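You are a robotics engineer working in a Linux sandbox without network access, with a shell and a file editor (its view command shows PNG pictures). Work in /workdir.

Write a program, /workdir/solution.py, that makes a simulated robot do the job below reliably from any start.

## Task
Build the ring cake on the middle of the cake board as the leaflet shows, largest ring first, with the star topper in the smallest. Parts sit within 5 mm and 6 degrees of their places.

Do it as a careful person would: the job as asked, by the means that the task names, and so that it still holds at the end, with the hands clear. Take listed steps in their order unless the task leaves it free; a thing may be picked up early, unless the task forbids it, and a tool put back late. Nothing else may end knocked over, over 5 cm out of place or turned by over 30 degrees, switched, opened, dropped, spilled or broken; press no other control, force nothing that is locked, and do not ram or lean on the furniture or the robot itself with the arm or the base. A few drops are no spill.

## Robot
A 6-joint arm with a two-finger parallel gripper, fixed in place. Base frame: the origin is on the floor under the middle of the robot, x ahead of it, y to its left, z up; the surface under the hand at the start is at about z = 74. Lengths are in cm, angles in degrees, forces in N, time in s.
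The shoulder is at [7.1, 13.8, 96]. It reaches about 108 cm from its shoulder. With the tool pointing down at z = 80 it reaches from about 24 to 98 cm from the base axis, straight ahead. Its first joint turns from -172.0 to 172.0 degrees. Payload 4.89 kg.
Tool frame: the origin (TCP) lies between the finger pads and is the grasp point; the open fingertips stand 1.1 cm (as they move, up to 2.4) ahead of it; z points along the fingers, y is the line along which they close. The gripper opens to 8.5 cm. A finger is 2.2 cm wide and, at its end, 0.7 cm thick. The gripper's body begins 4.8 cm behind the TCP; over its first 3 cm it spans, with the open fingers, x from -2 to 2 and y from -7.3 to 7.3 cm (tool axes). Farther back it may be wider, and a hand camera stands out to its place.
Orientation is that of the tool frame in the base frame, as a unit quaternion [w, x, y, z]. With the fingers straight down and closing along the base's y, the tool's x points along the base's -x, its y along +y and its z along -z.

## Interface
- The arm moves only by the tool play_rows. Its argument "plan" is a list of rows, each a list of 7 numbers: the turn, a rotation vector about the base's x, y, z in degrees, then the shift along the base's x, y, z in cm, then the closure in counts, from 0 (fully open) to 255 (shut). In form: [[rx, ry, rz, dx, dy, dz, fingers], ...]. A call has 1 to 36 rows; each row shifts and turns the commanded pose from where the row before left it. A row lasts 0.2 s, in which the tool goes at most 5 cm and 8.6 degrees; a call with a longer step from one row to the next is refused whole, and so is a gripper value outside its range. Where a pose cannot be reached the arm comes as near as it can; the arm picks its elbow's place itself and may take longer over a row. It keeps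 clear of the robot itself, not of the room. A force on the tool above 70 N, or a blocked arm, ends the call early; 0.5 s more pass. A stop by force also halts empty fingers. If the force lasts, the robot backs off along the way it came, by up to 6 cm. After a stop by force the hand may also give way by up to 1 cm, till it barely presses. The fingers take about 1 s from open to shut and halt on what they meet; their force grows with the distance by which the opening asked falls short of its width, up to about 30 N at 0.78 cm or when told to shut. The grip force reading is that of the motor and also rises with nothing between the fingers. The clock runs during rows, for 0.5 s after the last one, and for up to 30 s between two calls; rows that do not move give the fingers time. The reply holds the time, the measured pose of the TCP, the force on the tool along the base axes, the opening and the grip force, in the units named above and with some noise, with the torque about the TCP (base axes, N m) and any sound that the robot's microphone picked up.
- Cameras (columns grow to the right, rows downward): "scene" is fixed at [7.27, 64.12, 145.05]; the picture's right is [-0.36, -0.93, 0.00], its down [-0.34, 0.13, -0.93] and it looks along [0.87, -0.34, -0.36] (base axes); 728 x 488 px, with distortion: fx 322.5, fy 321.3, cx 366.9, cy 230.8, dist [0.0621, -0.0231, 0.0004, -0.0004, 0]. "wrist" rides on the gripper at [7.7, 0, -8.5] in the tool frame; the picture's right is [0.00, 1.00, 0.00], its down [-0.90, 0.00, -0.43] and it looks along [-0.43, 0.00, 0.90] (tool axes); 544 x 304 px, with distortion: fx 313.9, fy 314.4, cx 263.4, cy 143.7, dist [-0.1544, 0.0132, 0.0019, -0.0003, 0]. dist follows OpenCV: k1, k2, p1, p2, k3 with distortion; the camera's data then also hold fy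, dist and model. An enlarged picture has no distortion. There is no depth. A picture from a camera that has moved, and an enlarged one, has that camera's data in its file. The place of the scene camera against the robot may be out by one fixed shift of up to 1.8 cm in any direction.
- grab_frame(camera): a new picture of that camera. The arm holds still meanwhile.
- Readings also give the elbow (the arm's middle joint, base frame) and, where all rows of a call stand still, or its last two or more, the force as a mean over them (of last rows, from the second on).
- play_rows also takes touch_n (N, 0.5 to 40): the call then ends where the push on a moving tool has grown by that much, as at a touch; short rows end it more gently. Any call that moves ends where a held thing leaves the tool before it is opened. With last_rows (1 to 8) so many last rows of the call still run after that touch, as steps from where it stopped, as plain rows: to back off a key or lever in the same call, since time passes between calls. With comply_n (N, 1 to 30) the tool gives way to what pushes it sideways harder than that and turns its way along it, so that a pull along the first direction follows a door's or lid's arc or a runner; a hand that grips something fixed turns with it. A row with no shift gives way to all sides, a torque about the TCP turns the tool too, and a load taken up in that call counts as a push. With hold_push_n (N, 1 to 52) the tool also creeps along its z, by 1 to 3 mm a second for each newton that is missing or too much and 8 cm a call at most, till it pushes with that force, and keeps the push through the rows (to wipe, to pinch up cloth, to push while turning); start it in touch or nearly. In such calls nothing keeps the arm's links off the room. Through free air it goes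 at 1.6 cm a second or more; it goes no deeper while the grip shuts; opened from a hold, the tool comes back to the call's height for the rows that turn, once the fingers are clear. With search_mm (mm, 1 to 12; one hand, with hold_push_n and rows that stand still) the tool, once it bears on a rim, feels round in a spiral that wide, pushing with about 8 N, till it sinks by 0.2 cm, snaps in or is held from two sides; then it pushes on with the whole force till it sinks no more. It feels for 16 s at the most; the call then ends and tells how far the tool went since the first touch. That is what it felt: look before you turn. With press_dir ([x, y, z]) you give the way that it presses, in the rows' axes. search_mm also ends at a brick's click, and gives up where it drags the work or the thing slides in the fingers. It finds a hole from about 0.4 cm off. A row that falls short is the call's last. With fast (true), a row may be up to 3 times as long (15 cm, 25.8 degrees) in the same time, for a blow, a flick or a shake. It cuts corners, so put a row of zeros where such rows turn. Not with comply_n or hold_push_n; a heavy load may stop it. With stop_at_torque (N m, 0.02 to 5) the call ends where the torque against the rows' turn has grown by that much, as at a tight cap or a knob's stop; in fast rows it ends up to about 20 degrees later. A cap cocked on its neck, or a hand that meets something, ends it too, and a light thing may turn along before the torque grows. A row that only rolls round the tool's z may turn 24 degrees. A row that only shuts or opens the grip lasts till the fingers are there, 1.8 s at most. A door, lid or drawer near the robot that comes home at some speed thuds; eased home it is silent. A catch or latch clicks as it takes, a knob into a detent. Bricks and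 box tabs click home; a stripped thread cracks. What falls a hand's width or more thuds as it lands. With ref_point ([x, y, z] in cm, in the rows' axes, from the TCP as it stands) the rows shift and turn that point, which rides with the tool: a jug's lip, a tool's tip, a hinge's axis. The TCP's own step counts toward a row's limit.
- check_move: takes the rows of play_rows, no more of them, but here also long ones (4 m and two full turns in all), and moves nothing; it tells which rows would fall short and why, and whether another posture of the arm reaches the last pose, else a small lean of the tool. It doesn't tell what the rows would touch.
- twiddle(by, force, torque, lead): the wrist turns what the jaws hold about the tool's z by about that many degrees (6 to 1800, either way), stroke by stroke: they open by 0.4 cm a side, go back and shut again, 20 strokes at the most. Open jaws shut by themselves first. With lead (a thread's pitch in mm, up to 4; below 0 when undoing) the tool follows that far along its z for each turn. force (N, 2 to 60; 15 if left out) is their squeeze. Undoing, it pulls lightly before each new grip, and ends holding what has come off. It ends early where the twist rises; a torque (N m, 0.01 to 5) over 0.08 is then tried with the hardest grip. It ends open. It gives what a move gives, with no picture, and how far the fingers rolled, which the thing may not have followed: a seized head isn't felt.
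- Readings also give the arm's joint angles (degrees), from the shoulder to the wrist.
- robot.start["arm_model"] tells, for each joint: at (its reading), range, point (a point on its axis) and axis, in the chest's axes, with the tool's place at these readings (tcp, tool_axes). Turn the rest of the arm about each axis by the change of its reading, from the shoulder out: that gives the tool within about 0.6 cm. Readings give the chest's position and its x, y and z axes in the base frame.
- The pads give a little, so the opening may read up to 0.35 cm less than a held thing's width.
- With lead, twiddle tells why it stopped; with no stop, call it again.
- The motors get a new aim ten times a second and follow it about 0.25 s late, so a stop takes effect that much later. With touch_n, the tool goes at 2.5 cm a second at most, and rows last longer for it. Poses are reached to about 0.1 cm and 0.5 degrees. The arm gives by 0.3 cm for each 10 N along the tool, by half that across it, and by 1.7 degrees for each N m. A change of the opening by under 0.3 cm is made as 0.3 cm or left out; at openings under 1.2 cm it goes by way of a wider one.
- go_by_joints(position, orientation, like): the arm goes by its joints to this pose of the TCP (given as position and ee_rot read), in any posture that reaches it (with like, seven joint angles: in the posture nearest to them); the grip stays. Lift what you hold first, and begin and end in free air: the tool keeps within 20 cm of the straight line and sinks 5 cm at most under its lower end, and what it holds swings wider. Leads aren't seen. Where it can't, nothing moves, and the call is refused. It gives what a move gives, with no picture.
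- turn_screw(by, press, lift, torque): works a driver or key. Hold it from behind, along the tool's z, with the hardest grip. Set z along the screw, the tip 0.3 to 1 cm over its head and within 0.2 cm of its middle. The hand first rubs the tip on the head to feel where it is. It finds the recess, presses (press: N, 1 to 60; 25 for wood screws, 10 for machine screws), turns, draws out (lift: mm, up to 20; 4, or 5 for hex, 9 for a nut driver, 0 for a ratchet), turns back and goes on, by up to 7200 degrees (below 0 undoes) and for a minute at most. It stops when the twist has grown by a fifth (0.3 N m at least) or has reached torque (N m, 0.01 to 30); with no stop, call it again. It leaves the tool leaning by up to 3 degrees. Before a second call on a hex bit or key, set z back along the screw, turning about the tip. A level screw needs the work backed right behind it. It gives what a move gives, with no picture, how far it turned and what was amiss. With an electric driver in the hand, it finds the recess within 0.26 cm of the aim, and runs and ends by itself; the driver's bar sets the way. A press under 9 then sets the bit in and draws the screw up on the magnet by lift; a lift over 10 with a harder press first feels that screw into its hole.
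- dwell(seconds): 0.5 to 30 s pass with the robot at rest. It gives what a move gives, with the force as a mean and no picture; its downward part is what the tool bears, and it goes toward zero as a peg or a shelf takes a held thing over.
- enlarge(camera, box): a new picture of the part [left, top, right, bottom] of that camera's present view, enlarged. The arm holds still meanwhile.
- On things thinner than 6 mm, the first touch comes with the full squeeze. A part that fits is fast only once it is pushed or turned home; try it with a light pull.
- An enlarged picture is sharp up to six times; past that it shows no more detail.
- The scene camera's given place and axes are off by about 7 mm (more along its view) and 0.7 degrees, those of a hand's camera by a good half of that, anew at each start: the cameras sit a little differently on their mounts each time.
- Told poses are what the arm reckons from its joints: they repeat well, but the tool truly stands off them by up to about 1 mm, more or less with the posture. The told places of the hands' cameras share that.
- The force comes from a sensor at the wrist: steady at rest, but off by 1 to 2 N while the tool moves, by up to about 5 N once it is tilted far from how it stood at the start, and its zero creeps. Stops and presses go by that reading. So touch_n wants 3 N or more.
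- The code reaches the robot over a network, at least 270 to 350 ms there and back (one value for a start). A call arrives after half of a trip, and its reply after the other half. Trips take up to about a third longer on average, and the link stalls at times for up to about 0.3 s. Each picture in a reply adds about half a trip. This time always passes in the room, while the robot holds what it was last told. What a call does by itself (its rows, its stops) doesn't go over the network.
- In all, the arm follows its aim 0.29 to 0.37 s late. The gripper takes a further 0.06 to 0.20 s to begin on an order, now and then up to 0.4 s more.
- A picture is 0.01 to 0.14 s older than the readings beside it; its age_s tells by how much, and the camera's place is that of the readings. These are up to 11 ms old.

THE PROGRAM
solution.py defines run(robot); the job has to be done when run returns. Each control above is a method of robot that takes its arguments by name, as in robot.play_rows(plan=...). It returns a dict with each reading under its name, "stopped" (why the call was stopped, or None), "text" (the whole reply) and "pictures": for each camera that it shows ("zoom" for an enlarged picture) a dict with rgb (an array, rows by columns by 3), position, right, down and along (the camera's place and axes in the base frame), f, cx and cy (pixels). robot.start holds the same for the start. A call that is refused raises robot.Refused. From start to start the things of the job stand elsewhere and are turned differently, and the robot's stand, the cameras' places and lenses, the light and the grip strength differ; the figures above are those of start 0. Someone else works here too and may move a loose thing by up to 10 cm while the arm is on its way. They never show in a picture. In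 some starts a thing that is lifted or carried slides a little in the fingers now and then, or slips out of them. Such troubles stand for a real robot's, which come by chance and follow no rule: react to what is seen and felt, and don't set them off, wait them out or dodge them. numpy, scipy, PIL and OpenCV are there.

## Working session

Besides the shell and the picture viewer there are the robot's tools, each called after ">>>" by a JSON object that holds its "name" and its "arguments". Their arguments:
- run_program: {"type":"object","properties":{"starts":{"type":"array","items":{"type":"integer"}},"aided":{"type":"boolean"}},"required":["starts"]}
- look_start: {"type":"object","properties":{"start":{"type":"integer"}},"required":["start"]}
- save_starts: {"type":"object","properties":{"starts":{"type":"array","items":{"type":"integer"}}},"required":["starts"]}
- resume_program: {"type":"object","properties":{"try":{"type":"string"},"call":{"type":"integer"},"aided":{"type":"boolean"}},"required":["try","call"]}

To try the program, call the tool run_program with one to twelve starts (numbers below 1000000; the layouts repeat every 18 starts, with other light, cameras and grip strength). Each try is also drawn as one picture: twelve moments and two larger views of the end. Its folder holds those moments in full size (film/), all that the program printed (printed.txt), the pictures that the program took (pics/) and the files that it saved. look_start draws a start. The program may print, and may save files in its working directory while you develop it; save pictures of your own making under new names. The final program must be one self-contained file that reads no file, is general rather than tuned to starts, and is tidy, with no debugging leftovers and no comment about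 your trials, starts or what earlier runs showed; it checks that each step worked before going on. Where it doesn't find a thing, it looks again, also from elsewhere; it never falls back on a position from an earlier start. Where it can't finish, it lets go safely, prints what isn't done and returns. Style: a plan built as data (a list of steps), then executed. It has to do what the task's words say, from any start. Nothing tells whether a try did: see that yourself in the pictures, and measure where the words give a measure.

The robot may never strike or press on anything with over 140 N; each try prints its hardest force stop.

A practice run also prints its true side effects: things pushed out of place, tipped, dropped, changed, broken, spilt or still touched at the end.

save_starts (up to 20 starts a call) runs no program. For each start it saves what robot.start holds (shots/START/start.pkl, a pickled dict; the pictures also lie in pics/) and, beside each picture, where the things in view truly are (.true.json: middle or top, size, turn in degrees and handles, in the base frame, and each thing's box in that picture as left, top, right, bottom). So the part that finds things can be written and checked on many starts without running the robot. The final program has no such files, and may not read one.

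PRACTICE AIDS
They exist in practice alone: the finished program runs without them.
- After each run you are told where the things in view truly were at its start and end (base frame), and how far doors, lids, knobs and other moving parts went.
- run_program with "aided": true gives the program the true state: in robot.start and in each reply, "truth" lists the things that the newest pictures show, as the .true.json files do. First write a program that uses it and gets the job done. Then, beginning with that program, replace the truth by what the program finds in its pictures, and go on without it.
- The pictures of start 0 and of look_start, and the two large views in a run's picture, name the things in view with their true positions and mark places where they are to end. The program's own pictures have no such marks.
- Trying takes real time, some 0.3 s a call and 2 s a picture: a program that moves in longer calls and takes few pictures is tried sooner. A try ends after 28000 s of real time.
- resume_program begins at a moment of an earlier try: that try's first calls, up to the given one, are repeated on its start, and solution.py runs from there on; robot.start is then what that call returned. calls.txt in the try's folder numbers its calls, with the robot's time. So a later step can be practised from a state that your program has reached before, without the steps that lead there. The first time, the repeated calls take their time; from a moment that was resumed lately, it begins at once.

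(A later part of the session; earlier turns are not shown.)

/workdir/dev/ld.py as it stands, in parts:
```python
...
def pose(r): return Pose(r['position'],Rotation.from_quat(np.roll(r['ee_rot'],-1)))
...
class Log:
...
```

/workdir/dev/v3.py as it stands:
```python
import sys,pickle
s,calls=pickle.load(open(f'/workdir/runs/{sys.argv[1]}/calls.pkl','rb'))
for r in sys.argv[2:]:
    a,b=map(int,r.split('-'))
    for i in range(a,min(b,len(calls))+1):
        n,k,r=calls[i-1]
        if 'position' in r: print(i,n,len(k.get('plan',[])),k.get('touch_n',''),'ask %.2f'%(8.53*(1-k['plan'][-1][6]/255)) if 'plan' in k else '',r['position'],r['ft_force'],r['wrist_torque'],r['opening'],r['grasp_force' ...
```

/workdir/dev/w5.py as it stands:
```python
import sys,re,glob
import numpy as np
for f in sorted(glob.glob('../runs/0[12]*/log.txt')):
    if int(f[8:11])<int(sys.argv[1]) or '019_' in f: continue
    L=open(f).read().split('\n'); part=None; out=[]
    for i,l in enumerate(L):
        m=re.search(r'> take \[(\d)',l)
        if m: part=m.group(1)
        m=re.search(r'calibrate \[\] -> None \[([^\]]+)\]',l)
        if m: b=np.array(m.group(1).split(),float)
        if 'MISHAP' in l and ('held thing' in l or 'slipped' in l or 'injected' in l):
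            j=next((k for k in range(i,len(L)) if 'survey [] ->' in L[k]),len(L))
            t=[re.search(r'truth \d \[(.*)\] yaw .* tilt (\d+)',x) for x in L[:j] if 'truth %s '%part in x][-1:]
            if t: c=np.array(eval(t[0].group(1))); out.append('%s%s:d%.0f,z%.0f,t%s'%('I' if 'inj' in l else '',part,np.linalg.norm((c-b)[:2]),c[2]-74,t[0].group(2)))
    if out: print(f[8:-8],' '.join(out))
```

>>> {"name": "run_program", "arguments": {"starts": [33,34,35,36,37,39,41,46], "aided": true}}

```text
start 33: the program ran to its end; ended at 763 s after 410 calls; force stops 0; side effects: none; picture: runs/027_start33/film.png
truly, at the start (base frame, cm): cake board middle [85.1, -11.6, 74.6], turned -91.0 degrees; almond ring middle [89.9, 7.8, 74.7], turned -9.0 degrees; almond ring middle [90.4, -31.9, 74.7], turned 43.0 degrees; almond ring middle [70.9, -32.1, 74.7], turned 83.0 degrees; almond ring middle [73.0, 3.5, 74.7], turned 93.0 degrees; almond ring middle [67.8, -17.9, 74.7], turned 119.0 degrees; almond ring middle [76.2, 13.8, 74.7], turned 167.0 degrees; almond ring middle [69.0, -7.5, 74.7], turned 174.0 degrees; star topper middle [77.6, -46.0, 78.0], turned 7.0 degrees; topper rest middle [79.5, -40.2, 74.8], turned 0.0 degrees
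truly, at the end (base frame, cm): cake board middle [85.1, -11.6, 74.6], turned -91.0 degrees; almond ring middle [85.1, -11.6, 75.9], turned -9.0 degrees; almond ring middle [85.1, -11.6, 77.4], turned 44.0 degrees; almond ring middle [85.2, -11.6, 78.9], turned 84.0 degrees; almond ring middle [85.2, -11.6, 80.4], turned 93.0 degrees; almond ring middle [85.2, -11.6, 81.9], turned 118.0 degrees; almond ring middle [85.3, -11.7, 83.4], turned 166.0 degrees; almond ring middle [85.3, -11.5, 84.9], turned 170.0 degrees; star topper middle [85.3, -11.4, 88.5], turned -89.0 degrees
truly, parts that move: brown carton right bottom flap turns from 90 (shut) to 0 (open) degrees: -0 at the start, -0 to -0 on the way, -0 at the end; brown carton back wall turns from 90 (shut) to 0 (open) degrees: 178 at the start, 178 to 178 on the way, 178 at the end; brown carton back bottom flap turns from 90 (shut) to 0 (open) degrees: 0 at the start, 0 to 0 on the way, 0 at the end; brown carton back top flap turns from 90 (shut) to 0 (open) degrees: 0 at the start, 0 to 0 on the way, 0 at the end; brown carton right wall turns from 90 (shut) to 0 (open) degrees: 2 at the start, 2 to 2 on the way, 2 at the end; brown carton right top flap turns from 90 (shut) to 0 (open) degrees: -0 at the start, -0 to -0 on the way, -0 at the end
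The ring cake is built.
takes 9 ['INJ7', 'put_on_cake[7]@346:injected slip'] 896s

start 34: the program ran to its end; ended at 946 s after 493 calls; force stops 0; side effects: none; picture: runs/027_start34/film.png
truly, at the start (base frame, cm): cake board middle [70.7, -12.3, 74.6], turned -90.0 degrees; almond ring middle [75.6, 7.8, 74.7], turned 6.0 degrees; almond ring middle [73.5, -31.4, 74.7], turned 24.0 degrees; almond ring middle [58.0, -30.5, 74.7], turned 62.0 degrees; almond ring middle [61.8, 2.9, 74.7], turned 86.0 degrees; almond ring middle [53.0, -16.0, 74.7], turned 124.0 degrees; almond ring middle [59.6, 17.3, 74.7], turned 147.0 degrees; almond ring middle [50.6, -1.4, 74.7], turned -153.0 degrees; star topper middle [68.5, -47.4, 78.0], turned -114.0 degrees; topper rest middle [64.5, -40.2, 74.8], turned 0.0 degrees
truly, at the end (base frame, cm): cake board middle [70.7, -12.3, 74.6], turned -91.0 degrees; almond ring middle [70.5, -12.3, 75.9], turned -42.0 degrees; almond ring middle [70.7, -12.3, 77.4], turned 22.0 degrees; almond ring middle [70.8, -12.4, 78.9], turned 62.0 degrees; almond ring middle [70.7, -12.4, 80.4], turned 87.0 degrees; almond ring middle [70.7, -12.3, 81.9], turned 124.0 degrees; almond ring middle [70.7, -12.3, 83.4], turned 149.0 degrees; almond ring middle [70.7, -12.3, 84.9], turned -153.0 degrees; star topper middle [70.8, -12.3, 88.5], turned -90.0 degrees; topper rest middle [64.5, -40.2, 74.8], turned 0.0 degrees
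truly, parts that move: brown carton right wall turns from 90 (shut) to 0 (open) degrees: 2 at the start, 2 to 2 on the way, 2 at the end; brown carton right bottom flap turns from 90 (shut) to 0 (open) degrees: -0 at the start, -0 to -0 on the way, -0 at the end; brown carton back top flap turns from 90 (shut) to 0 (open) degrees: 0 at the start, 0 to 0 on the way, 0 at the end; brown carton back wall turns from 90 (shut) to 0 (open) degrees: 178 at the start, 178 to 178 on the way, 178 at the end; brown carton back bottom flap turns from 90 (shut) to 0 (open) degrees: 0 at the start, 0 to 0 on the way, 0 at the end
The ring cake is built.
takes 11 ['play@66:stopped in row 10: the held thing left t', 'play@168:stopped in row 4: the held thing left th', 'INJ7', 'put_on_cake[7]@429:injected slip'] 1036s

start 35: the program ran to its end; ended at 864 s after 457 calls; force stops 0; side effects: none; picture: runs/027_start35/film.png
truly, at the start (base frame, cm): cake board middle [68.9, -7.0, 74.6], turned -88.0 degrees; almond ring middle [74.6, 12.2, 74.7], turned 5.0 degrees; almond ring middle [74.7, -26.0, 74.7], turned 35.0 degrees; almond ring middle [58.0, -25.5, 74.7], turned 62.0 degrees; almond ring middle [53.0, 9.9, 74.7], turned 75.0 degrees; almond ring middle [53.0, -11.0, 74.7], turned 124.0 degrees; almond ring middle [58.9, 21.3, 74.7], turned 16.0 degrees; almond ring middle [54.4, -1.2, 74.7], turned -169.0 degrees; star topper middle [72.0, -44.1, 78.0], turned -143.0 degrees; topper rest middle [64.5, -35.2, 74.8], turned 0.0 degrees
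truly, at the end (base frame, cm): cake board middle [68.9, -7.0, 74.6], turned -88.0 degrees; almond ring middle [68.8, -6.9, 75.9], turned 4.0 degrees; almond ring middle [68.9, -6.8, 77.4], turned 35.0 degrees; almond ring middle [68.9, -6.9, 78.9], turned 62.0 degrees; almond ring middle [69.0, -6.9, 80.4], turned 76.0 degrees; almond ring middle [68.9, -6.9, 81.9], turned 124.0 degrees; almond ring middle [68.9, -7.1, 83.4], turned 15.0 degrees; almond ring middle [68.9, -6.9, 84.9], turned -168.0 degrees; star topper middle [68.9, -6.9, 88.5], turned 90.0 degrees
truly, parts that move: brown carton right bottom flap turns from 90 (shut) to 0 (open) degrees: -0 at the start, -0 to -0 on the way, -0 at the end; brown carton right wall turns from 90 (shut) to 0 (open) degrees: 2 at the start, 2 to 2 on the way, 2 at the end; brown carton right top flap turns from 90 (shut) to 0 (open) degrees: -0 at the start, -0 to -0 on the way, -0 at the end; brown carton back bottom flap turns from 90 (shut) to 0 (open) degrees: 0 at the start, 0 to 0 on the way, 0 at the end; brown carton back wall turns from 90 (shut) to 0 (open) degrees: 178 at the start, 178 to 178 on the way, 178 at the end; brown carton back top flap turns from 90 (shut) to 0 (open) degrees: 0 at the start, 0 to 0 on the way, 0 at the end
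The ring cake is built.
takes 11 ['check_part[1]@92:the part is not where it was', 'INJ7', 'put_on_cake[7]@349:injected slip'] 998s

start 36: the program ran to its end; ended at 1310 s after 715 calls; force stops 0; side effects: none; picture: runs/027_start36/film.png
truly, at the start (base frame, cm): cake board middle [75.0, -18.0, 74.6], turned -90.0 degrees; almond ring middle [80.9, 4.3, 74.7], turned -9.0 degrees; almond ring middle [79.7, -38.6, 74.7], turned 17.0 degrees; almond ring middle [63.0, -35.5, 74.7], turned 62.0 degrees; almond ring middle [63.0, -1.5, 74.7], turned 93.0 degrees; almond ring middle [58.9, -20.9, 74.7], turned 109.0 degrees; almond ring middle [67.6, 12.0, 74.7], turned 166.0 degrees; almond ring middle [61.1, -10.7, 74.7], turned -176.0 degrees; star topper middle [73.1, -53.5, 78.0], turned 98.0 degrees; topper rest middle [69.5, -45.2, 74.8], turned 0.0 degrees
truly, at the end (base frame, cm): cake board middle [75.0, -18.0, 74.6], turned -90.0 degrees; almond ring middle [75.1, -18.1, 75.9], turned -10.0 degrees; almond ring middle [75.1, -18.0, 77.4], turned 15.0 degrees; almond ring middle [75.1, -18.0, 78.9], turned 63.0 degrees; almond ring middle [75.1, -18.0, 80.4], turned 94.0 degrees; almond ring middle [75.1, -18.0, 81.9], turned 110.0 degrees; almond ring middle [75.2, -18.0, 83.4], turned 164.0 degrees; almond ring middle [75.0, -17.8, 84.9], turned -177.0 degrees; star topper middle [75.8, -43.0, 75.1], turned 66.0 degrees; topper rest middle [69.5, -45.2, 74.8], turned 0.0 degrees; leaflet middle [103.7, -21.3, 87.3], turned -98.0 degrees
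truly, parts that move: brown carton right bottom flap turns from 90 (shut) to 0 (open) degrees: -0 at the start, -0 to -0 on the way, -0 at the end; brown carton right wall turns from 90 (shut) to 0 (open) degrees: 2 at the start, 2 to 2 on the way, 2 at the end; brown carton back wall turns from 90 (shut) to 0 (open) degrees: 178 at the start, 178 to 178 on the way, 178 at the end; brown carton back top flap turns from 90 (shut) to 0 (open) degrees: 0 at the start, 0 to 0 on the way, 0 at the end; brown carton back bottom flap turns from 90 (shut) to 0 (open) degrees: 0 at the start, 0 to 0 on the way, 0 at the end
Could not set the star topper: there is no room or reach for the hand. Not done: set the star topper; take the hand away.
takes 19 ['play@113:stopped in row 5: the held thing left th', 'INJ7', 'put_on_cake[7]@421:injected slip', 'choose_grip[7]@456:there is no room or reach for the hand', 'choose_grip[7]@488:there is no room or reach for the hand', 'choose_grip[7]@520:there is no room or reach for the hand', 'choose_grip[7]@552:there is no room or reach for the hand', 'choose_grip[7]@584:there is no room or reach for the hand', 'choose_grip[7]@616:there is no room or reach for the hand', 'choose_grip[7]@648:there is no room or reach for the hand', 'choose_grip[7]@680:there is no room or reach for the hand', 'choose_grip[7]@712:there is no room or reach for the hand'] 1380s

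start 37: the program ran to its end; ended at 714 s after 388 calls; force stops 0; side effects: none; picture: runs/027_start37/film.png
truly, at the start (base frame, cm): cake board middle [90.0, -18.0, 74.6], turned -90.0 degrees; almond ring middle [99.0, 0.6, 74.7], turned 176.0 degrees; almond ring middle [94.8, -37.5, 74.7], turned 29.0 degrees; almond ring middle [77.0, -33.7, 74.7], turned 94.0 degrees; almond ring middle [82.4, -1.5, 74.7], turned 96.0 degrees; almond ring middle [75.1, -20.0, 74.7], turned 96.0 degrees; almond ring middle [87.3, 12.8, 74.7], turned 6.0 degrees; almond ring middle [70.9, -7.6, 74.7], turned -166.0 degrees; star topper middle [76.0, -47.5, 78.0], turned -157.0 degrees; brown carton right bottom flap middle [74.8, 44.0, 74.4], turned to -0.0 degrees (shut 90.0, open 0.0); brown carton back bottom flap middle [74.4, 47.5, 75.1], turned to 0.0 degrees (shut 90.0, open 0.0); red tape gun middle [85.4, 25.0, 76.9], turned 0.0 degrees; brown carton right wall middle [83.0, 44.0, 74.4], turned to 2.0 degrees (shut 90.0, open 0.0); brown carton back wall middle [83.0, 47.5, 75.1], turned to 178.0 degrees (shut 90.0, open 0.0)
truly, at the end (base frame, cm): cake board middle [90.0, -18.0, 74.6], turned -90.0 degrees; almond ring middle [90.1, -17.9, 75.9], turned 162.0 degrees; almond ring middle [90.1, -18.0, 77.4], turned 75.0 degrees; almond ring middle [90.1, -18.0, 78.9], turned 93.0 degrees; almond ring middle [90.0, -18.0, 80.4], turned 95.0 degrees; almond ring middle [90.1, -18.0, 81.9], turned 97.0 degrees; almond ring middle [90.0, -17.9, 83.4], turned 6.0 degrees; almond ring middle [90.1, -18.0, 84.9], turned -166.0 degrees; star topper middle [90.1, -18.0, 88.5], turned 90.0 degrees; topper rest middle [84.5, -45.2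, 74.8], turned 0.0 degrees
truly, parts that move: brown carton right bottom flap turns from 90 (shut) to 0 (open) degrees: -0 at the start, -0 to -0 on the way, -0 at the end; brown carton back bottom flap turns from 90 (shut) to 0 (open) degrees: 0 at the start, 0 to 0 on the way, 0 at the end; brown carton right wall turns from 90 (shut) to 0 (open) degrees: 2 at the start, 2 to 2 on the way, 2 at the end; brown carton back wall turns from 90 (shut) to 0 (open) degrees: 178 at the start, 178 to 178 on the way, 178 at the end; brown carton back top flap turns from 90 (shut) to 0 (open) degrees: 0 at the start, 0 to 0 on the way, 0 at the end
The ring cake is built.
takes 9 ['INJ7', 'put_on_cake[7]@323:injected slip'] 820s

start 39: the program ran to its end; ended at 748 s after 389 calls; force stops 0; side effects: rc star is still touched; picture: runs/027_start39/film.png
truly, at the start (base frame, cm): cake board middle [40.3, -58.7, 74.6], turned -135.0 degrees; almond ring middle [61.4, -50.3, 74.7], turned -50.0 degrees; almond ring middle [31.5, -80.0, 74.7], turned -28.0 degrees; almond ring middle [19.0, -62.2, 74.7], turned 23.0 degrees; almond ring middle [44.8, -38.8, 74.7], turned 51.0 degrees; almond ring middle [26.2, -48.8, 74.7], turned 79.0 degrees; almond ring middle [53.5, -32.0, 74.7], turned 53.0 degrees; almond ring middle [32.4, -37.5, 74.7], turned 139.0 degrees; star topper middle [9.8, -77.7, 78.0], turned 178.0 degrees
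truly, at the end (base frame, cm): cake board middle [40.3, -58.7, 74.6], turned -135.0 degrees; almond ring middle [40.5, -58.7, 75.9], turned -50.0 degrees; almond ring middle [40.3, -58.6, 77.4], turned -27.0 degrees; almond ring middle [40.4, -58.7, 78.9], turned 21.0 degrees; almond ring middle [40.5, -58.7, 80.4], turned 50.0 degrees; almond ring middle [40.4, -58.6, 81.9], turned 77.0 degrees; almond ring middle [40.4, -58.7, 83.4], turned 55.0 degrees; almond ring middle [40.4, -58.8, 84.9], turned 138.0 degrees; star topper middle [32.8, -51.3, 84.1], turned 51.0 degrees; leaflet middle [55.2, -87.2, 87.3], turned -130.0 degrees
truly, parts that move: brown carton right bottom flap turns from 90 (shut) to 0 (open) degrees: -0 at the start, -0 to -0 on the way, -0 at the end; brown carton right wall turns from 90 (shut) to 0 (open) degrees: 2 at the start, 2 to 2 on the way, 2 at the end; brown carton back wall turns from 90 (shut) to 0 (open) degrees: 178 at the start, 178 to 178 on the way, 178 at the end; brown carton back bottom flap turns from 90 (shut) to 0 (open) degrees: 0 at the start, 0 to 0 on the way, 0 at the end; brown carton back top flap turns from 90 (shut) to 0 (open) degrees: 0 at the start, 0 to 0 on the way, 0 at the end
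Could not set the star topper: the arm fell short of its goal. Not done: set the star topper; take the hand away.
takes 9 ['INJ7', 'put_on_cake[7]@317:injected slip', 'put_on_cake[7]@380:the topper is not to be seen in the fing', 'play@381:the arm fell short of its goal', 'play@382:the arm fell short of its goal', 'play@383:the arm fell short of its goal', 'play@384:the arm fell short of its goal', 'play@385:the arm fell short of its goal', 'play@386:the arm fell short of its goal', 'play@387:the arm fell short of its goal', 'play@388:the arm fell short of its goal', 'play@389:the arm fell short of its goal'] 878s

start 41: the program ran to its end; ended at 1065 s after 561 calls; force stops 4, the hardest at 195 N; side effects: none; picture: runs/027_start41/film.png
truly, at the start (base frame, cm): cake board middle [75.0, -18.0, 74.6], turned -90.0 degrees; almond ring middle [79.4, 2.8, 74.7], turned -8.0 degrees; almond ring middle [81.2, -36.4, 74.7], turned 40.0 degrees; almond ring middle [63.0, -35.5, 74.7], turned 62.0 degrees; almond ring middle [63.0, -1.5, 74.7], turned 93.0 degrees; almond ring middle [58.0, -21.0, 74.7], turned 124.0 degrees; almond ring middle [59.2, 9.2, 74.7], turned 136.0 degrees; almond ring middle [57.2, -11.2, 74.7], turned -167.0 degrees; star topper middle [69.3, -53.0, 78.0], turned 38.0 degrees; topper rest middle [69.5, -45.2, 74.8], turned 0.0 degrees
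truly, at the end (base frame, cm): cake board middle [75.0, -18.0, 74.6], turned -90.0 degrees; almond ring middle [75.2, -18.1, 75.9], turned -10.0 degrees; almond ring middle [75.1, -17.9, 77.4], turned 41.0 degrees; almond ring middle [75.1, -18.0, 78.9], turned 63.0 degrees; almond ring middle [74.9, -18.0, 80.4], turned 93.0 degrees; almond ring middle [75.1, -18.1, 81.9], turned 125.0 degrees; almond ring middle [75.1, -18.1, 83.4], turned 138.0 degrees; almond ring middle [75.1, -18.0, 84.9], turned -167.0 degrees; star topper middle [54.6, -27.3, 75.1], turned 71.0 degrees; topper rest middle [69.5, -45.2, 74.8], turned 0.0 degrees; leaflet middle [103.1, -28.3, 87.3], turned -84.0 degrees
truly, parts that move: brown carton right bottom flap turns from 90 (shut) to 0 (open) degrees: -0 at the start, -0 to -0 on the way, -0 at the end; brown carton back bottom flap turns from 90 (shut) to 0 (open) degrees: 0 at the start, 0 to 0 on the way, 0 at the end; brown carton back wall turns from 90 (shut) to 0 (open) degrees: 178 at the start, 178 to 178 on the way, 178 at the end; brown carton back top flap turns from 90 (shut) to 0 (open) degrees: 0 at the start, 0 to 0 on the way, 0 at the end; brown carton right wall turns from 90 (shut) to 0 (open) degrees: 2 at the start, 2 to 2 on the way, 2 at the end
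Could not set the star topper: there is no room or reach for the hand. Not done: set the star topper; take the hand away.
takes 13 ['INJ7', 'put_on_cake[7]@314:injected slip', 'bring_near[7]@377:the part is not to be seen in the finger', 'play@378:stopped in row 8: the force on the tool ', 'play@379:stopped in row 7: the force on the tool ', 'play@380:stopped in row 8: the force on the tool ', 'play@381:stopped in row 8: the force on the tool ', 'bring_near[7]@451:the part is not to be seen in the finger', 'choose_grip[7]@494:there is no room or reach for the hand', 'choose_grip[7]@526:there is no room or reach for the hand', 'choose_grip[7]@558:there is no room or reach for the hand'] 1171s

start 46: the program ran to its end; ended at 1136 s after 600 calls; force stops 0; side effects: none; picture: runs/027_start46/film.png
truly, at the start (base frame, cm): cake board middle [40.3, -65.7, 74.6], turned -135.0 degrees; almond ring middle [61.0, -53.4, 74.7], turned -39.0 degrees; almond ring middle [29.6, -81.5, 74.7], turned -21.0 degrees; almond ring middle [18.0, -67.1, 74.7], turned 29.0 degrees; almond ring middle [40.2, -42.5, 74.7], turned 50.0 degrees; almond ring middle [26.2, -55.9, 74.7], turned 79.0 degrees; almond ring middle [51.7, -36.0, 74.7], turned -76.0 degrees; almond ring middle [34.6, -50.8, 74.7], turned 133.0 degrees; star topper middle [15.4, -89.0, 78.0], turned 49.0 degrees; topper rest middle [17.2, -81.1, 74.8], turned -45.0 degrees
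truly, at the end (base frame, cm): cake board middle [40.4, -65.7, 74.6], turned -135.0 degrees; almond ring middle [40.3, -65.7, 75.9], turned -37.0 degrees; almond ring middle [40.3, -65.7, 77.4], turned -20.0 degrees; almond ring middle [40.3, -65.8, 78.9], turned 27.0 degrees; almond ring middle [40.3, -65.8, 80.4], turned 54.0 degrees; almond ring middle [40.3, -65.8, 81.9], turned 78.0 degrees; almond ring middle [40.5, -65.7, 83.4], turned -75.0 degrees; almond ring middle [40.3, -65.8, 84.9], turned 134.0 degrees; star topper middle [40.2, -65.9, 88.5], turned 43.0 degrees
truly, parts that move: brown carton right bottom flap turns from 90 (shut) to 0 (open) degrees: -0 at the start, -0 to -0 on the way, -0 at the end; brown carton right wall turns from 90 (shut) to 0 (open) degrees: 2 at the start, 2 to 2 on the way, 2 at the end; brown carton right top flap turns from 90 (shut) to 0 (open) degrees: -0 at the start, -0 to -0 on the way, -0 at the end; brown carton back bottom flap turns from 90 (shut) to 0 (open) degrees: 0 at the start, 0 to 0 on the way, 0 at the end; brown carton back wall turns from 90 (shut) to 0 (open) degrees: 178 at the start, 178 to 178 on the way, 178 at the end; brown carton back top flap turns from 90 (shut) to 0 (open) degrees: 0 at the start, 0 to 0 on the way, 0 at the end
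The ring cake is built.
takes 13 ['check_part[2]@124:the part is not where it was', 'play@217:stopped in row 5: the held thing left th', 'play@275:stopped in row 13: the held thing left t', 'play@378:stopped in row 5: the held thing left th', 'INJ7', 'put_on_cake[7]@534:injected slip'] 1190s
```

```bash
cd /workdir && cat > dev/G.sh <<'E'
#!/bin/bash
cut -c1-210 /workdir/runs/$1/log.txt | awk -v a=$2 -v b=$3 '$1>=a && $1<=b' | grep "measure_held\|lower \|choose_grip\|truth ${4:-7}\|pinch\|MISHAP\|!!\|INJ\|measure \[${4:-7}, 1\|> park\|> set_aside\|choose_seat\|inspect_cake \[\] -" | sed -E 's/ +/ /g; s/^ ?([0-9]+) [0-9]+/\1/; s/([0-9]\.[0-9]{2})[0-9]+/\1/g; s/\[\] -> //; s/-> (None|True) //; s/; the commanded.*//' | cut -c1-135
E
chmod +x dev/G.sh; cd dev; python w5.py 27; ./G.sh 027_start41 312 470; python v3.py 027_start41 374-384 | cut -c1-130
```

```text
027_start33 I7:d10,z4,t0
027_start34 0:d7,z2,t10 1:d17,z1,t0 I7:d11,z4,t0
027_start35 I7:d18,z1,t103
027_start36 1:d19,z1,t0 I7:d25,z1,t103
027_start37 I7:d11,z4,t0
027_start39 I7:d19,z1,t103
027_start41 I7:d17,z1,t103
027_start46 3:d23,z1,t0 3:d1,z6,t0 4:d17,z1,t0 I7:d11,z4,t0
312 !! None thud []
312 truth 7 [69.9, -33.8, 75.1] yaw 164.0 tilt 103
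314 INJECT 7 d 7.8
314 MISHAP in put_on_cake: injected slip
342 measure [7, 1.0] -> (P([ 70.03 -33.68 75. ] y-155 t74.9), 0.72) 
349 inspect_cake None 0:0.16 1:0.05 2:0.05 3:0.09 4:0.16 5:0.11 6:0.07 doubt []
349 choose_grip [7] -> Grip(tool=P([-0.46 1.71 -0.86] y-75 t75.0), width=3.45, opening=6.0, force=8) 
355 truth 7 [70.0, -33.8, 75.1] yaw 164.0 tilt 103
365 truth 7 [70.1, -33.8, 75.1] yaw 163.0 tilt 103
372 pinch [3.45, 8] (2.76, 3.16, 14.5)
373 truth 7 [70.1, -33.8, 77.6] yaw 163.0 tilt 103
373 choose_seat P([ 75.13 -17.96 88.42] y89 t0.0) 
374 truth 7 [71.1, -30.6, 84.7] yaw -90.0 tilt 3
375 truth 7 [71.0, -30.4, 84.7] yaw -87.0 tilt 2
377 measure_held False ((7, P([-1.23 -0. 1.42] y-43 t75.4)), P([ 71.14 -30.26 84.62] y89 t0.2), 15.0)
377 MISHAP in bring_near: the part is not to be seen in the fingers
377 > park []
377 choose_seat P([ 68.56 -31.99 77.92] y90 t0.0) 
378 !! stopped in row 8: the force on the tool passed its limit at 147 N (the readings are from after the stop)
378 truth 7 [68.5, -31.4, 81.8] yaw -87.0 tilt 2
378 MISHAP in play: stopped in row 8: the force on the tool passed its limit at 147 N (the readings are from after the stop)
378 > park []
378 choose_seat P([ 66.81 -31.74 77.92] y90 t0.0) 
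379 !! stopped in row 7: the force on the tool passed its limit at 188 N (the readings are from after the stop)
379 truth 7 [66.7, -31.1, 82.1] yaw -87.0 tilt 2
379 MISHAP in play: stopped in row 7: the force on the tool passed its limit at 188 N (the readings are from after the stop)
379 > park []
379 choose_seat P([ 65.06 -31.49 77.92] y90 t0.0) 
380 !! stopped in row 8: the force on the tool passed its limit at 195 N (the readings are from after the stop)
380 truth 7 [65.1, -31.4, 82.1] yaw -87.0 tilt 1
380 MISHAP in play: stopped in row 8: the force on the tool passed its limit at 195 N (the readings are from after the stop)
380 > park []
380 choose_seat P([ 63.56 -31.74 77.92] y90 t0.0) 
381 !! stopped in row 8: the force on the tool passed its limit at 171 N (the readings are from after the stop)
381 truth 7 [63.7, -32.0, 81.2] yaw -87.0 tilt 2
381 MISHAP in play: stopped in row 8: the force on the tool passed its limit at 171 N (the readings are from after the stop)
381 > park []
381 choose_seat P([ 62.06 -32.24 77.92] y75 t0.0) 
382 truth 7 [61.8, -32.2, 81.0] yaw -101.0 tilt 2
383 truth 7 [61.7, -32.4, 81.0] yaw -102.0 tilt 2
384 truth 7 [61.8, -32.2, 81.0] yaw -102.0 tilt 2
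384 measure_held True ((7, P([-1.93 -0. 2.04] y-48 t72.7)), P([ 62.67 -32.12 81.37] y75 t1.9), 15.0)
385 truth 7 [61.1, -32.2, 86.4] yaw -102.0 tilt 1
386 truth 7 [61.2, -32.3, 86.4] yaw -102.0 tilt 1
387 truth 7 [61.2, -32.3, 83.3] yaw -102.0 tilt 1
387 lower [P([ 62.06 -32.24 77.92] y75 t0.0), 3.0] (P([ 62.06 -32.22 83.61] y75 t0.3), 15.3)
388 truth 7 [61.2, -32.1, 81.4] yaw -104.0 tilt 1
391 truth 7 [59.9, -34.1, 77.9] yaw -109.0 tilt 25
392 truth 7 [56.3, -36.8, 75.1] yaw -61.0 tilt 103
417 measure [7, 1.0] -> (P([ 56.47 -36.68 75.06] y157 t74.4), 0.72) 
424 inspect_cake None 0:0.16 1:0.05 2:0.05 3:0.10 4:0.12 5:0.11 6:0.07 doubt []
424 choose_grip [7] -> Grip(tool=P([-0.46 1.71 -0.86] y-75 t75.0), width=3.45, opening=6.0, force=8) 
435 truth 7 [56.3, -36.7, 75.1] yaw -60.0 tilt 103
436 truth 7 [56.3, -36.8, 75.1] yaw -61.0 tilt 103
437 truth 7 [56.3, -36.7, 75.1] yaw -60.0 tilt 103
438 truth 7 [56.3, -36.8, 75.1] yaw -60.0 tilt 103
439 truth 7 [56.3, -36.7, 75.1] yaw -60.0 tilt 103
443 truth 7 [56.2, -36.7, 75.1] yaw -60.0 tilt 103
444 truth 7 [56.3, -36.7, 75.1] yaw -60.0 tilt 103
445 truth 7 [56.2, -36.7, 75.1] yaw -60.0 tilt 103
446 pinch [3.45, 8] (2.79, 3.16, 15.2)
447 truth 7 [56.2, -36.7, 77.6] yaw -60.0 tilt 103
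447 choose_seat P([ 75.13 -17.96 88.42] y90 t0.0) 
448 truth 7 [64.8, -29.5, 81.5] yaw 64.0 tilt 17
449 truth 7 [65.8, -27.2, 84.8] yaw 93.0 tilt 2
451 measure_held False ((7, P([-1.24 -0. 1.39] y-43 t75.1)), P([ 65.9 -27.15 84.59] y90 t0.3), 14.7)
451 MISHAP in bring_near: the part is not to be seen in the fingers
451 > park []
451 choose_seat P([ 63.52 -28.23 77.92] y90 t0.0) 
452 truth 7 [63.5, -28.0, 81.3] yaw 92.0 tilt 1
453 truth 7 [63.5, -28.1, 81.2] yaw 92.0 tilt 1
454 truth 7 [63.4, -27.9, 81.3] yaw 92.0 tilt 1
454 measure_held False ((7, P([-1.24 -0. 1.39] y-43 t75.1)), P([ 63.52 -27.95 81.14] y89 t1.4), 15.5)
455 truth 7 [63.4, -28.3, 86.7] yaw 92.0 tilt 1
456 truth 7 [63.4, -28.2, 86.8] yaw 93.0 tilt 3
457 truth 7 [63.4, -28.2, 83.8] yaw 93.0 tilt 3
457 lower [P([ 63.52 -28.23 77.92] y90 t0.0), 3.0] (P([ 63.52 -28.21 83.65] y90 t0.4), 15.0)
458 truth 7 [63.3, -28.3, 81.8] yaw 90.0 tilt 1
461 truth 7 [54.6, -27.3, 75.1] yaw 71.0 tilt 103
374 play_rows 36  ask 2.77 [69.54, -30.76, 83.79] [1.5, -1.1, -3.5] [0.01, -0.32, 0.16] 3.16 14.7 
375 play_rows 2  ask 2.77 [69.51, -30.68, 83.79] [2.3, -1.0, -3.6] [0.03, -0.31, 0.18] 3.16 15.0 
378 play_rows 8  ask 2.77 [66.92, -31.77, 80.98] [-0.9, 2.4, -1.7] [-0.09, -0.14, -0.18] 3.16 14.6 stopped in row 8: the force on 
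379 play_rows 7  ask 2.77 [65.12, -31.48, 81.27] [-2.6, 5.8, -3.0] [-0.21, -0.29, -0.58] 3.16 15.0 stopped in row 7: the force on 
380 play_rows 8  ask 2.77 [63.61, -31.7, 81.29] [-0.5, 4.5, -0.3] [-0.18, -0.05, -0.32] 3.16 15.1 stopped in row 8: the force on t
381 play_rows 8  ask 2.77 [62.13, -32.25, 80.46] [3.8, -0.7, -0.6] [-0.08, 0.01, 0.2] 3.16 15.2 stopped in row 8: the force on the
382 play_rows 9  ask 2.77 [60.18, -32.12, 80.08] [3.7, 10.0, 7.5] [-0.4, 0.56, -0.74] 3.16 15.0 
```

```bash
cd /workdir/dev; ./G.sh 027_start39 316 383; python - <<'E'
from ld import *
L=Log('027_start39')
for i in range(372,383):
    n,k,r=L.calls[i-1]
    if n=='play_rows': print(i,len(k['plan']),pose(r),r['joint angles'],[r[key] for key in r if 'reach' in key])
E
echo; ./G.sh 027_start36 418 456
```

```text
317 INJECT 7 d 5.6
317 MISHAP in put_on_cake: injected slip
345 measure [7, 1.0] -> (P([ 22.81 -66.22 74.91] y107 t73.2), 0.61) 
352 inspect_cake None 0:0.10 1:0.11 2:0.06 3:0.16 4:0.09 5:0.07 6:0.07 doubt []
352 choose_grip [7] -> Grip(tool=P([ 0. 1.77 -0.86] y-90 t75.0), width=3.45, opening=6.0, force=8) 
369 truth 7 [22.8, -66.2, 75.1] yaw -60.0 tilt 103
372 pinch [3.45, 8] (2.84, 3.15, 17.2)
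373 truth 7 [22.8, -66.2, 77.6] yaw -60.0 tilt 103
373 choose_seat P([ 40.37 -58.61 88.46] y45 t0.0) 
374 truth 7 [28.5, -63.4, 84.5] yaw 50.0 tilt 3
376 measure_held True ((7, P([-1.32 0.05 1.62] y-89 t72.7)), P([ 28.64 -63.54 84.56] y45 t2.3), 17.8)
376 choose_seat P([ 40.37 -58.61 88.46] y45 t0.0) 
377 truth 7 [40.2, -58.5, 91.5] yaw 50.0 tilt 1
380 measure_held False ((7, P([-1.32 0.05 1.62] y-89 t72.7)), P([ 40.36 -58.64 91.51] y45 t0.2), 17.6)
380 MISHAP in put_on_cake: the topper is not to be seen in the fingers
380 > park []
380 choose_seat P([ 29.28 -47.79 77.96] y45 t0.0) 
381 !! None None ['out of reach, approached as far as the arm can']
381 truth 7 [32.9, -51.3, 84.1] yaw 51.0 tilt 1
381 MISHAP in play: the arm fell short of its goal
381 > park []
381 choose_seat P([ 29.28 -47.79 77.96] y45 t0.0) 
382 !! None None ['out of reach, approached as far as the arm can']
382 truth 7 [32.8, -51.3, 84.0] yaw 51.0 tilt 1
382 MISHAP in play: the arm fell short of its goal
382 > park []
382 choose_seat P([ 29.28 -47.79 77.96] y45 t0.0) 
383 !! None None ['out of reach, approached as far as the arm can']
383 truth 7 [32.8, -51.3, 84.1] yaw 51.0 tilt 1
383 MISHAP in play: the arm fell short of its goal
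383 > park []
383 choose_seat P([ 29.28 -47.79 77.96] y45 t0.0) 
372 1 P([ 22.92 -65.95  76.96] y-149 t32.2) [-96.7, 45.9, 0.0, 83.9, 111.9, 62.8, 46.2] []
373 5 P([ 22.94 -65.96  79.46] y-149 t32.1) [-96.7, 43.8, 0.0, 83.4, 109.3, 62.8, 46.2] []
374 36 P([ 27.25 -62.23  83.71] y-45 t75.0) [-101.0, 55.8, 0.0, 117.7, 237.9, 36.9, -21.1] []
377 15 P([ 38.96 -57.3   90.73] y-45 t72.8) [-85.7, 43.6, 0.0, 123.1, 234.5, 51.4, -13.8] []
381 20 P([ 31.62 -50.18  83.41] y-45 t72.6) [-97.3, 55.0, 0.0, 135.1, 252.7, 40.6, -21.4] ["row 14 (row 14: the arm would meet the robot's body; short by 0.6 cm and 0.0 degrees)"]
382 9 P([ 31.58 -50.08  83.29] y-45 t72.6) [-97.4, 55.3, 0.0, 135.2, 253.0, 40.5, -21.4] ["row 3 (row 3: the arm would meet the robot's body; short by 1.3 cm and 0.0 degrees)"]

418 truth 7 [74.8, -22.2, 90.9] yaw 90.0 tilt 2
419 truth 7 [75.8, -43.0, 75.1] yaw 66.0 tilt 103
421 INJECT 7 d 4.3
421 MISHAP in put_on_cake: injected slip
449 measure [7, 1.0] -> (P([ 75.81 -43.03 74.99] y103 t74.3), 0.74) 
456 inspect_cake None 0:0.11 1:0.02 2:0.07 3:0.12 4:0.12 5:0.20 6:0.26 doubt []
456 MISHAP in choose_grip: there is no room or reach for the hand
```

```bash
cd /workdir && wc -l src/*.py && cat dev/build.sh && cat src/a_model.py
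```

```text
  169 src/a_model.py
  447 src/b_vision.py
  139 src/c_arm.py
  591 src/d_job.py
 1346 total
#!/bin/sh
cd /workdir
cat src/a_model.py src/b_vision.py src/c_arm.py src/d_job.py > dev/core.py
if [ "$1" = final ]; then cp dev/core.py solution.py; else cat dev/core.py dev/tail.py $1 > solution.py; fi
python -m py_compile solution.py && wc -l solution.py
"""Builds the ring cake: seven almond rings, largest first, and the star topper in the smallest.

Lengths are in cm, angles in degrees, forces in N, all in the robot's base frame.
"""
import collections
import contextlib
import itertools

import cv2
import numpy as np
from numpy.lib.stride_tricks import sliding_window_view
from scipy.ndimage import map_coordinates
from scipy.optimize import least_squares
from scipy.spatial.transform import Rotation

TABLE_GUESS = 74.0
WHITE_OVER_TABLE = (2.43, 2.01, 2.19)  # red, green and blue of the board against the green table
BOARD_HEIGHT = 1.2
BOARD_RADIUS = 8.21  # of the white top, inside the red rim

RING_HEIGHT = 1.5
RING_RADII = (5.6, 4.95, 4.3, 3.65, 3.0, 2.35, 1.7)  # to the middle of the wall
RING_SECTION = np.array([(0.92, -0.63), (0.95, -0.25), (0.89, 0.23), (0.68, 0.65), (0.2, 0.75),
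                         (-0.59, 0.63), (-0.79, 0.11), (-0.83, -0.44), (-0.76, -0.63)])

# For each ring: the radius at which the jaws centre, its most width there, their opening, their squeeze, their most lean.
RING_GRIPS = ((5.6, 2.0, 3.6, 8, 20), (4.95, 2.0, 3.6, 7, 20), (4.3, 2.05, 3.6, 6, 20), (3.63, 2.05, 3.6, 5, 20),
              (2.93, 2.1, 3.2, 4, 20), (2.15, 2.3, 3.15, 3, 10), (0.0, 5.35, 6.8, 1, 20))

# Parts are numbered from the largest ring up, and their frames lie in their middles.
# The topper's z runs from its peg up through its star, and its x lies in the star's plane.
TOPPER = len(RING_RADII)
TOPPER_HEIGHT = 8.0
PEG_LENGTH = 1.2
BODY_PROFILE = ((1.6, -2.8), (1.6, -1.8), (0.87, -1.2))
BODY_MIDDLE = -2.1
STAR_MIDDLE = 1.7
STAR_RADII = (2.3, 1.05)
STAR_THICKNESS = 0.4

FULL_OPENING = 8.53
UP = np.array([0.0, 0.0, 1.0])
LEVEL = Rotation.identity()
DOWN = Rotation.from_quat([0, 1, 0, 0])


class Mishap(Exception):
    """A step did not work out; a fresh look and another try may mend it."""


# ---------------------------------------------------------------- geometry

def unit(vectors):
    return vectors / np.linalg.norm(vectors, axis=-1, keepdims=True)


def flat_length(vectors):
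    return np.linalg.norm(vectors[..., :2], axis=-1)


def wrap(angle):
    return (angle + 180) % 360 - 180


def bearing(vector):
    return np.degrees(np.arctan2(vector[1], vector[0]))


def about(axis, angle):
    return Rotation.from_euler(axis, angle, degrees=True)


def circle(count):
    angles = np.linspace(0, 2 * np.pi, count, endpoint=False)
    return np.c_[np.cos(angles), np.sin(angles), 0 * angles]


class Pose:
    def __init__(self, at=(0, 0, 0), turn=LEVEL):
        self.at, self.turn = np.array(at, float), turn

    def __mul__(self, other):
        return Pose(self.apply(other.at), self.turn * other.turn)

    def inv(self):
        return Pose(-self.turn.inv().apply(self.at), self.turn.inv())

    def apply(self, points):
        return self.at + self.turn.apply(points)

    def shifted(self, shift):
        return Pose(self.at + shift, self.turn)

    def backed(self, distance):
        return self.shifted(-distance * self.axis)

    def nudged(self, change, axes):
        """Shifted along, and turned about, the given axes."""
        shift, turn = axes.apply([change[:3], change[3:6]])
        return Pose(self.at + shift, Rotation.from_rotvec(turn, degrees=True) * self.turn)

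    def distance(self, other):
        return np.linalg.norm(self.at - other.at)

    @property
    def axis(self):
        return self.turn.apply(UP)

    @property
    def tilt(self):
        return np.degrees(np.arccos(min(1.0, abs(self.axis[2]))))

    @property
    def yaw(self):
        return bearing(self.turn.apply([0, 1, 0])) - 90


def fingertip_reach(opening):
    """How far the fingertips stand ahead of the TCP."""
    return np.sqrt(5.715 ** 2 - (opening / 2 - 0.6) ** 2) - 3.19


def finger_boxes(opening):
    half, tip = opening / 2, fingertip_reach(opening)
    boxes = [(1.15, (0.0, 0.75), (3.9, 0.0)), (1.1, (0.3, 1.4), (4.5, 1.2)),
             (1.8, (0.1, 2.0), (5.6, 4.3)), (1.8, (0.1, 3.8), (7.5, 5.7))]
    return [((-x, x), side * (half + np.array(ys)), tip - np.array(zs)) for x, ys, zs in boxes for side in (-1, 1)]


def box_cloud(box, pitch):
    steps = [np.linspace(low, high, 2 + int(abs(high - low) / pitch)) for low, high in box]
    return np.array(list(itertools.product(*steps)))


def hand_cloud(opening):
    body, camera, wrist = ((-3.8, 3.8), (-7.3, 7.3), (-8, -4.8)), ((4, 10.5), (-4.5, 4.5), (-10, -6.5)), ((-5, 5), (-5, 5), (-29, -9))
    boxes = [(box, 0.6) for box in finger_boxes(opening)] + [(body, 1.3), (camera, 1.3), (wrist, 3.0)]
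    return np.vstack([box_cloud(*box) for box in boxes])


def turned_cloud(profile):
    """Points on circles of the given (radius, height)."""
    return np.vstack([radius * circle(4 + int(radius * 35)) + height * UP for radius, height in profile])


def ring_cloud(radius):
    return turned_cloud(itertools.product(radius + np.linspace(-0.85, 0.95, 10), (-0.75, 0.75)))


def topper_cloud():
    heights, radii = (-3, -2.8, 0, 2.5, 4), (0.7, 1.6, 1.6, 2.3, 0.3)
    return turned_cloud((r, z) for z in np.arange(-4, 4.1, 0.25) for r in np.arange(np.interp(z, heights, radii), 0, -0.4))


def star_pieces():
    """The star and its stem as convex pieces."""
    corners = circle(10)[:, [1, 2, 0]] * np.tile(STAR_RADII, 5)[:, None] + STAR_MIDDLE * UP
    faces = np.array([[0, -0.5, 0], [0, 0.5, 0]]) * STAR_THICKNESS
    points = [np.vstack([corners[[i - 5, i - 1, i, i + 1]] + face for face in faces]) for i in range(0, 10, 2)]
    return np.array(points + [np.vstack([0.16 * circle(4) + height * UP for height in (BODY_PROFILE[-1][1], STAR_MIDDLE)])])


BOARD_CLOUD = turned_cloud(itertools.product(np.arange(0, 8.55, 0.17), (-BOARD_HEIGHT, 0)))
CLOUDS = [ring_cloud(radius) for radius in RING_RADII] + [topper_cloud()]
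SPANS = [flat_length(cloud).max() for cloud in CLOUDS]
HALF_HEIGHTS = [cloud[:, 2].max() for cloud in CLOUDS]
BODY_PIECES = np.array([np.vstack([radius * circle(32) + height * UP for radius, height in BODY_PROFILE])])
STAR_PIECES = star_pieces()
```

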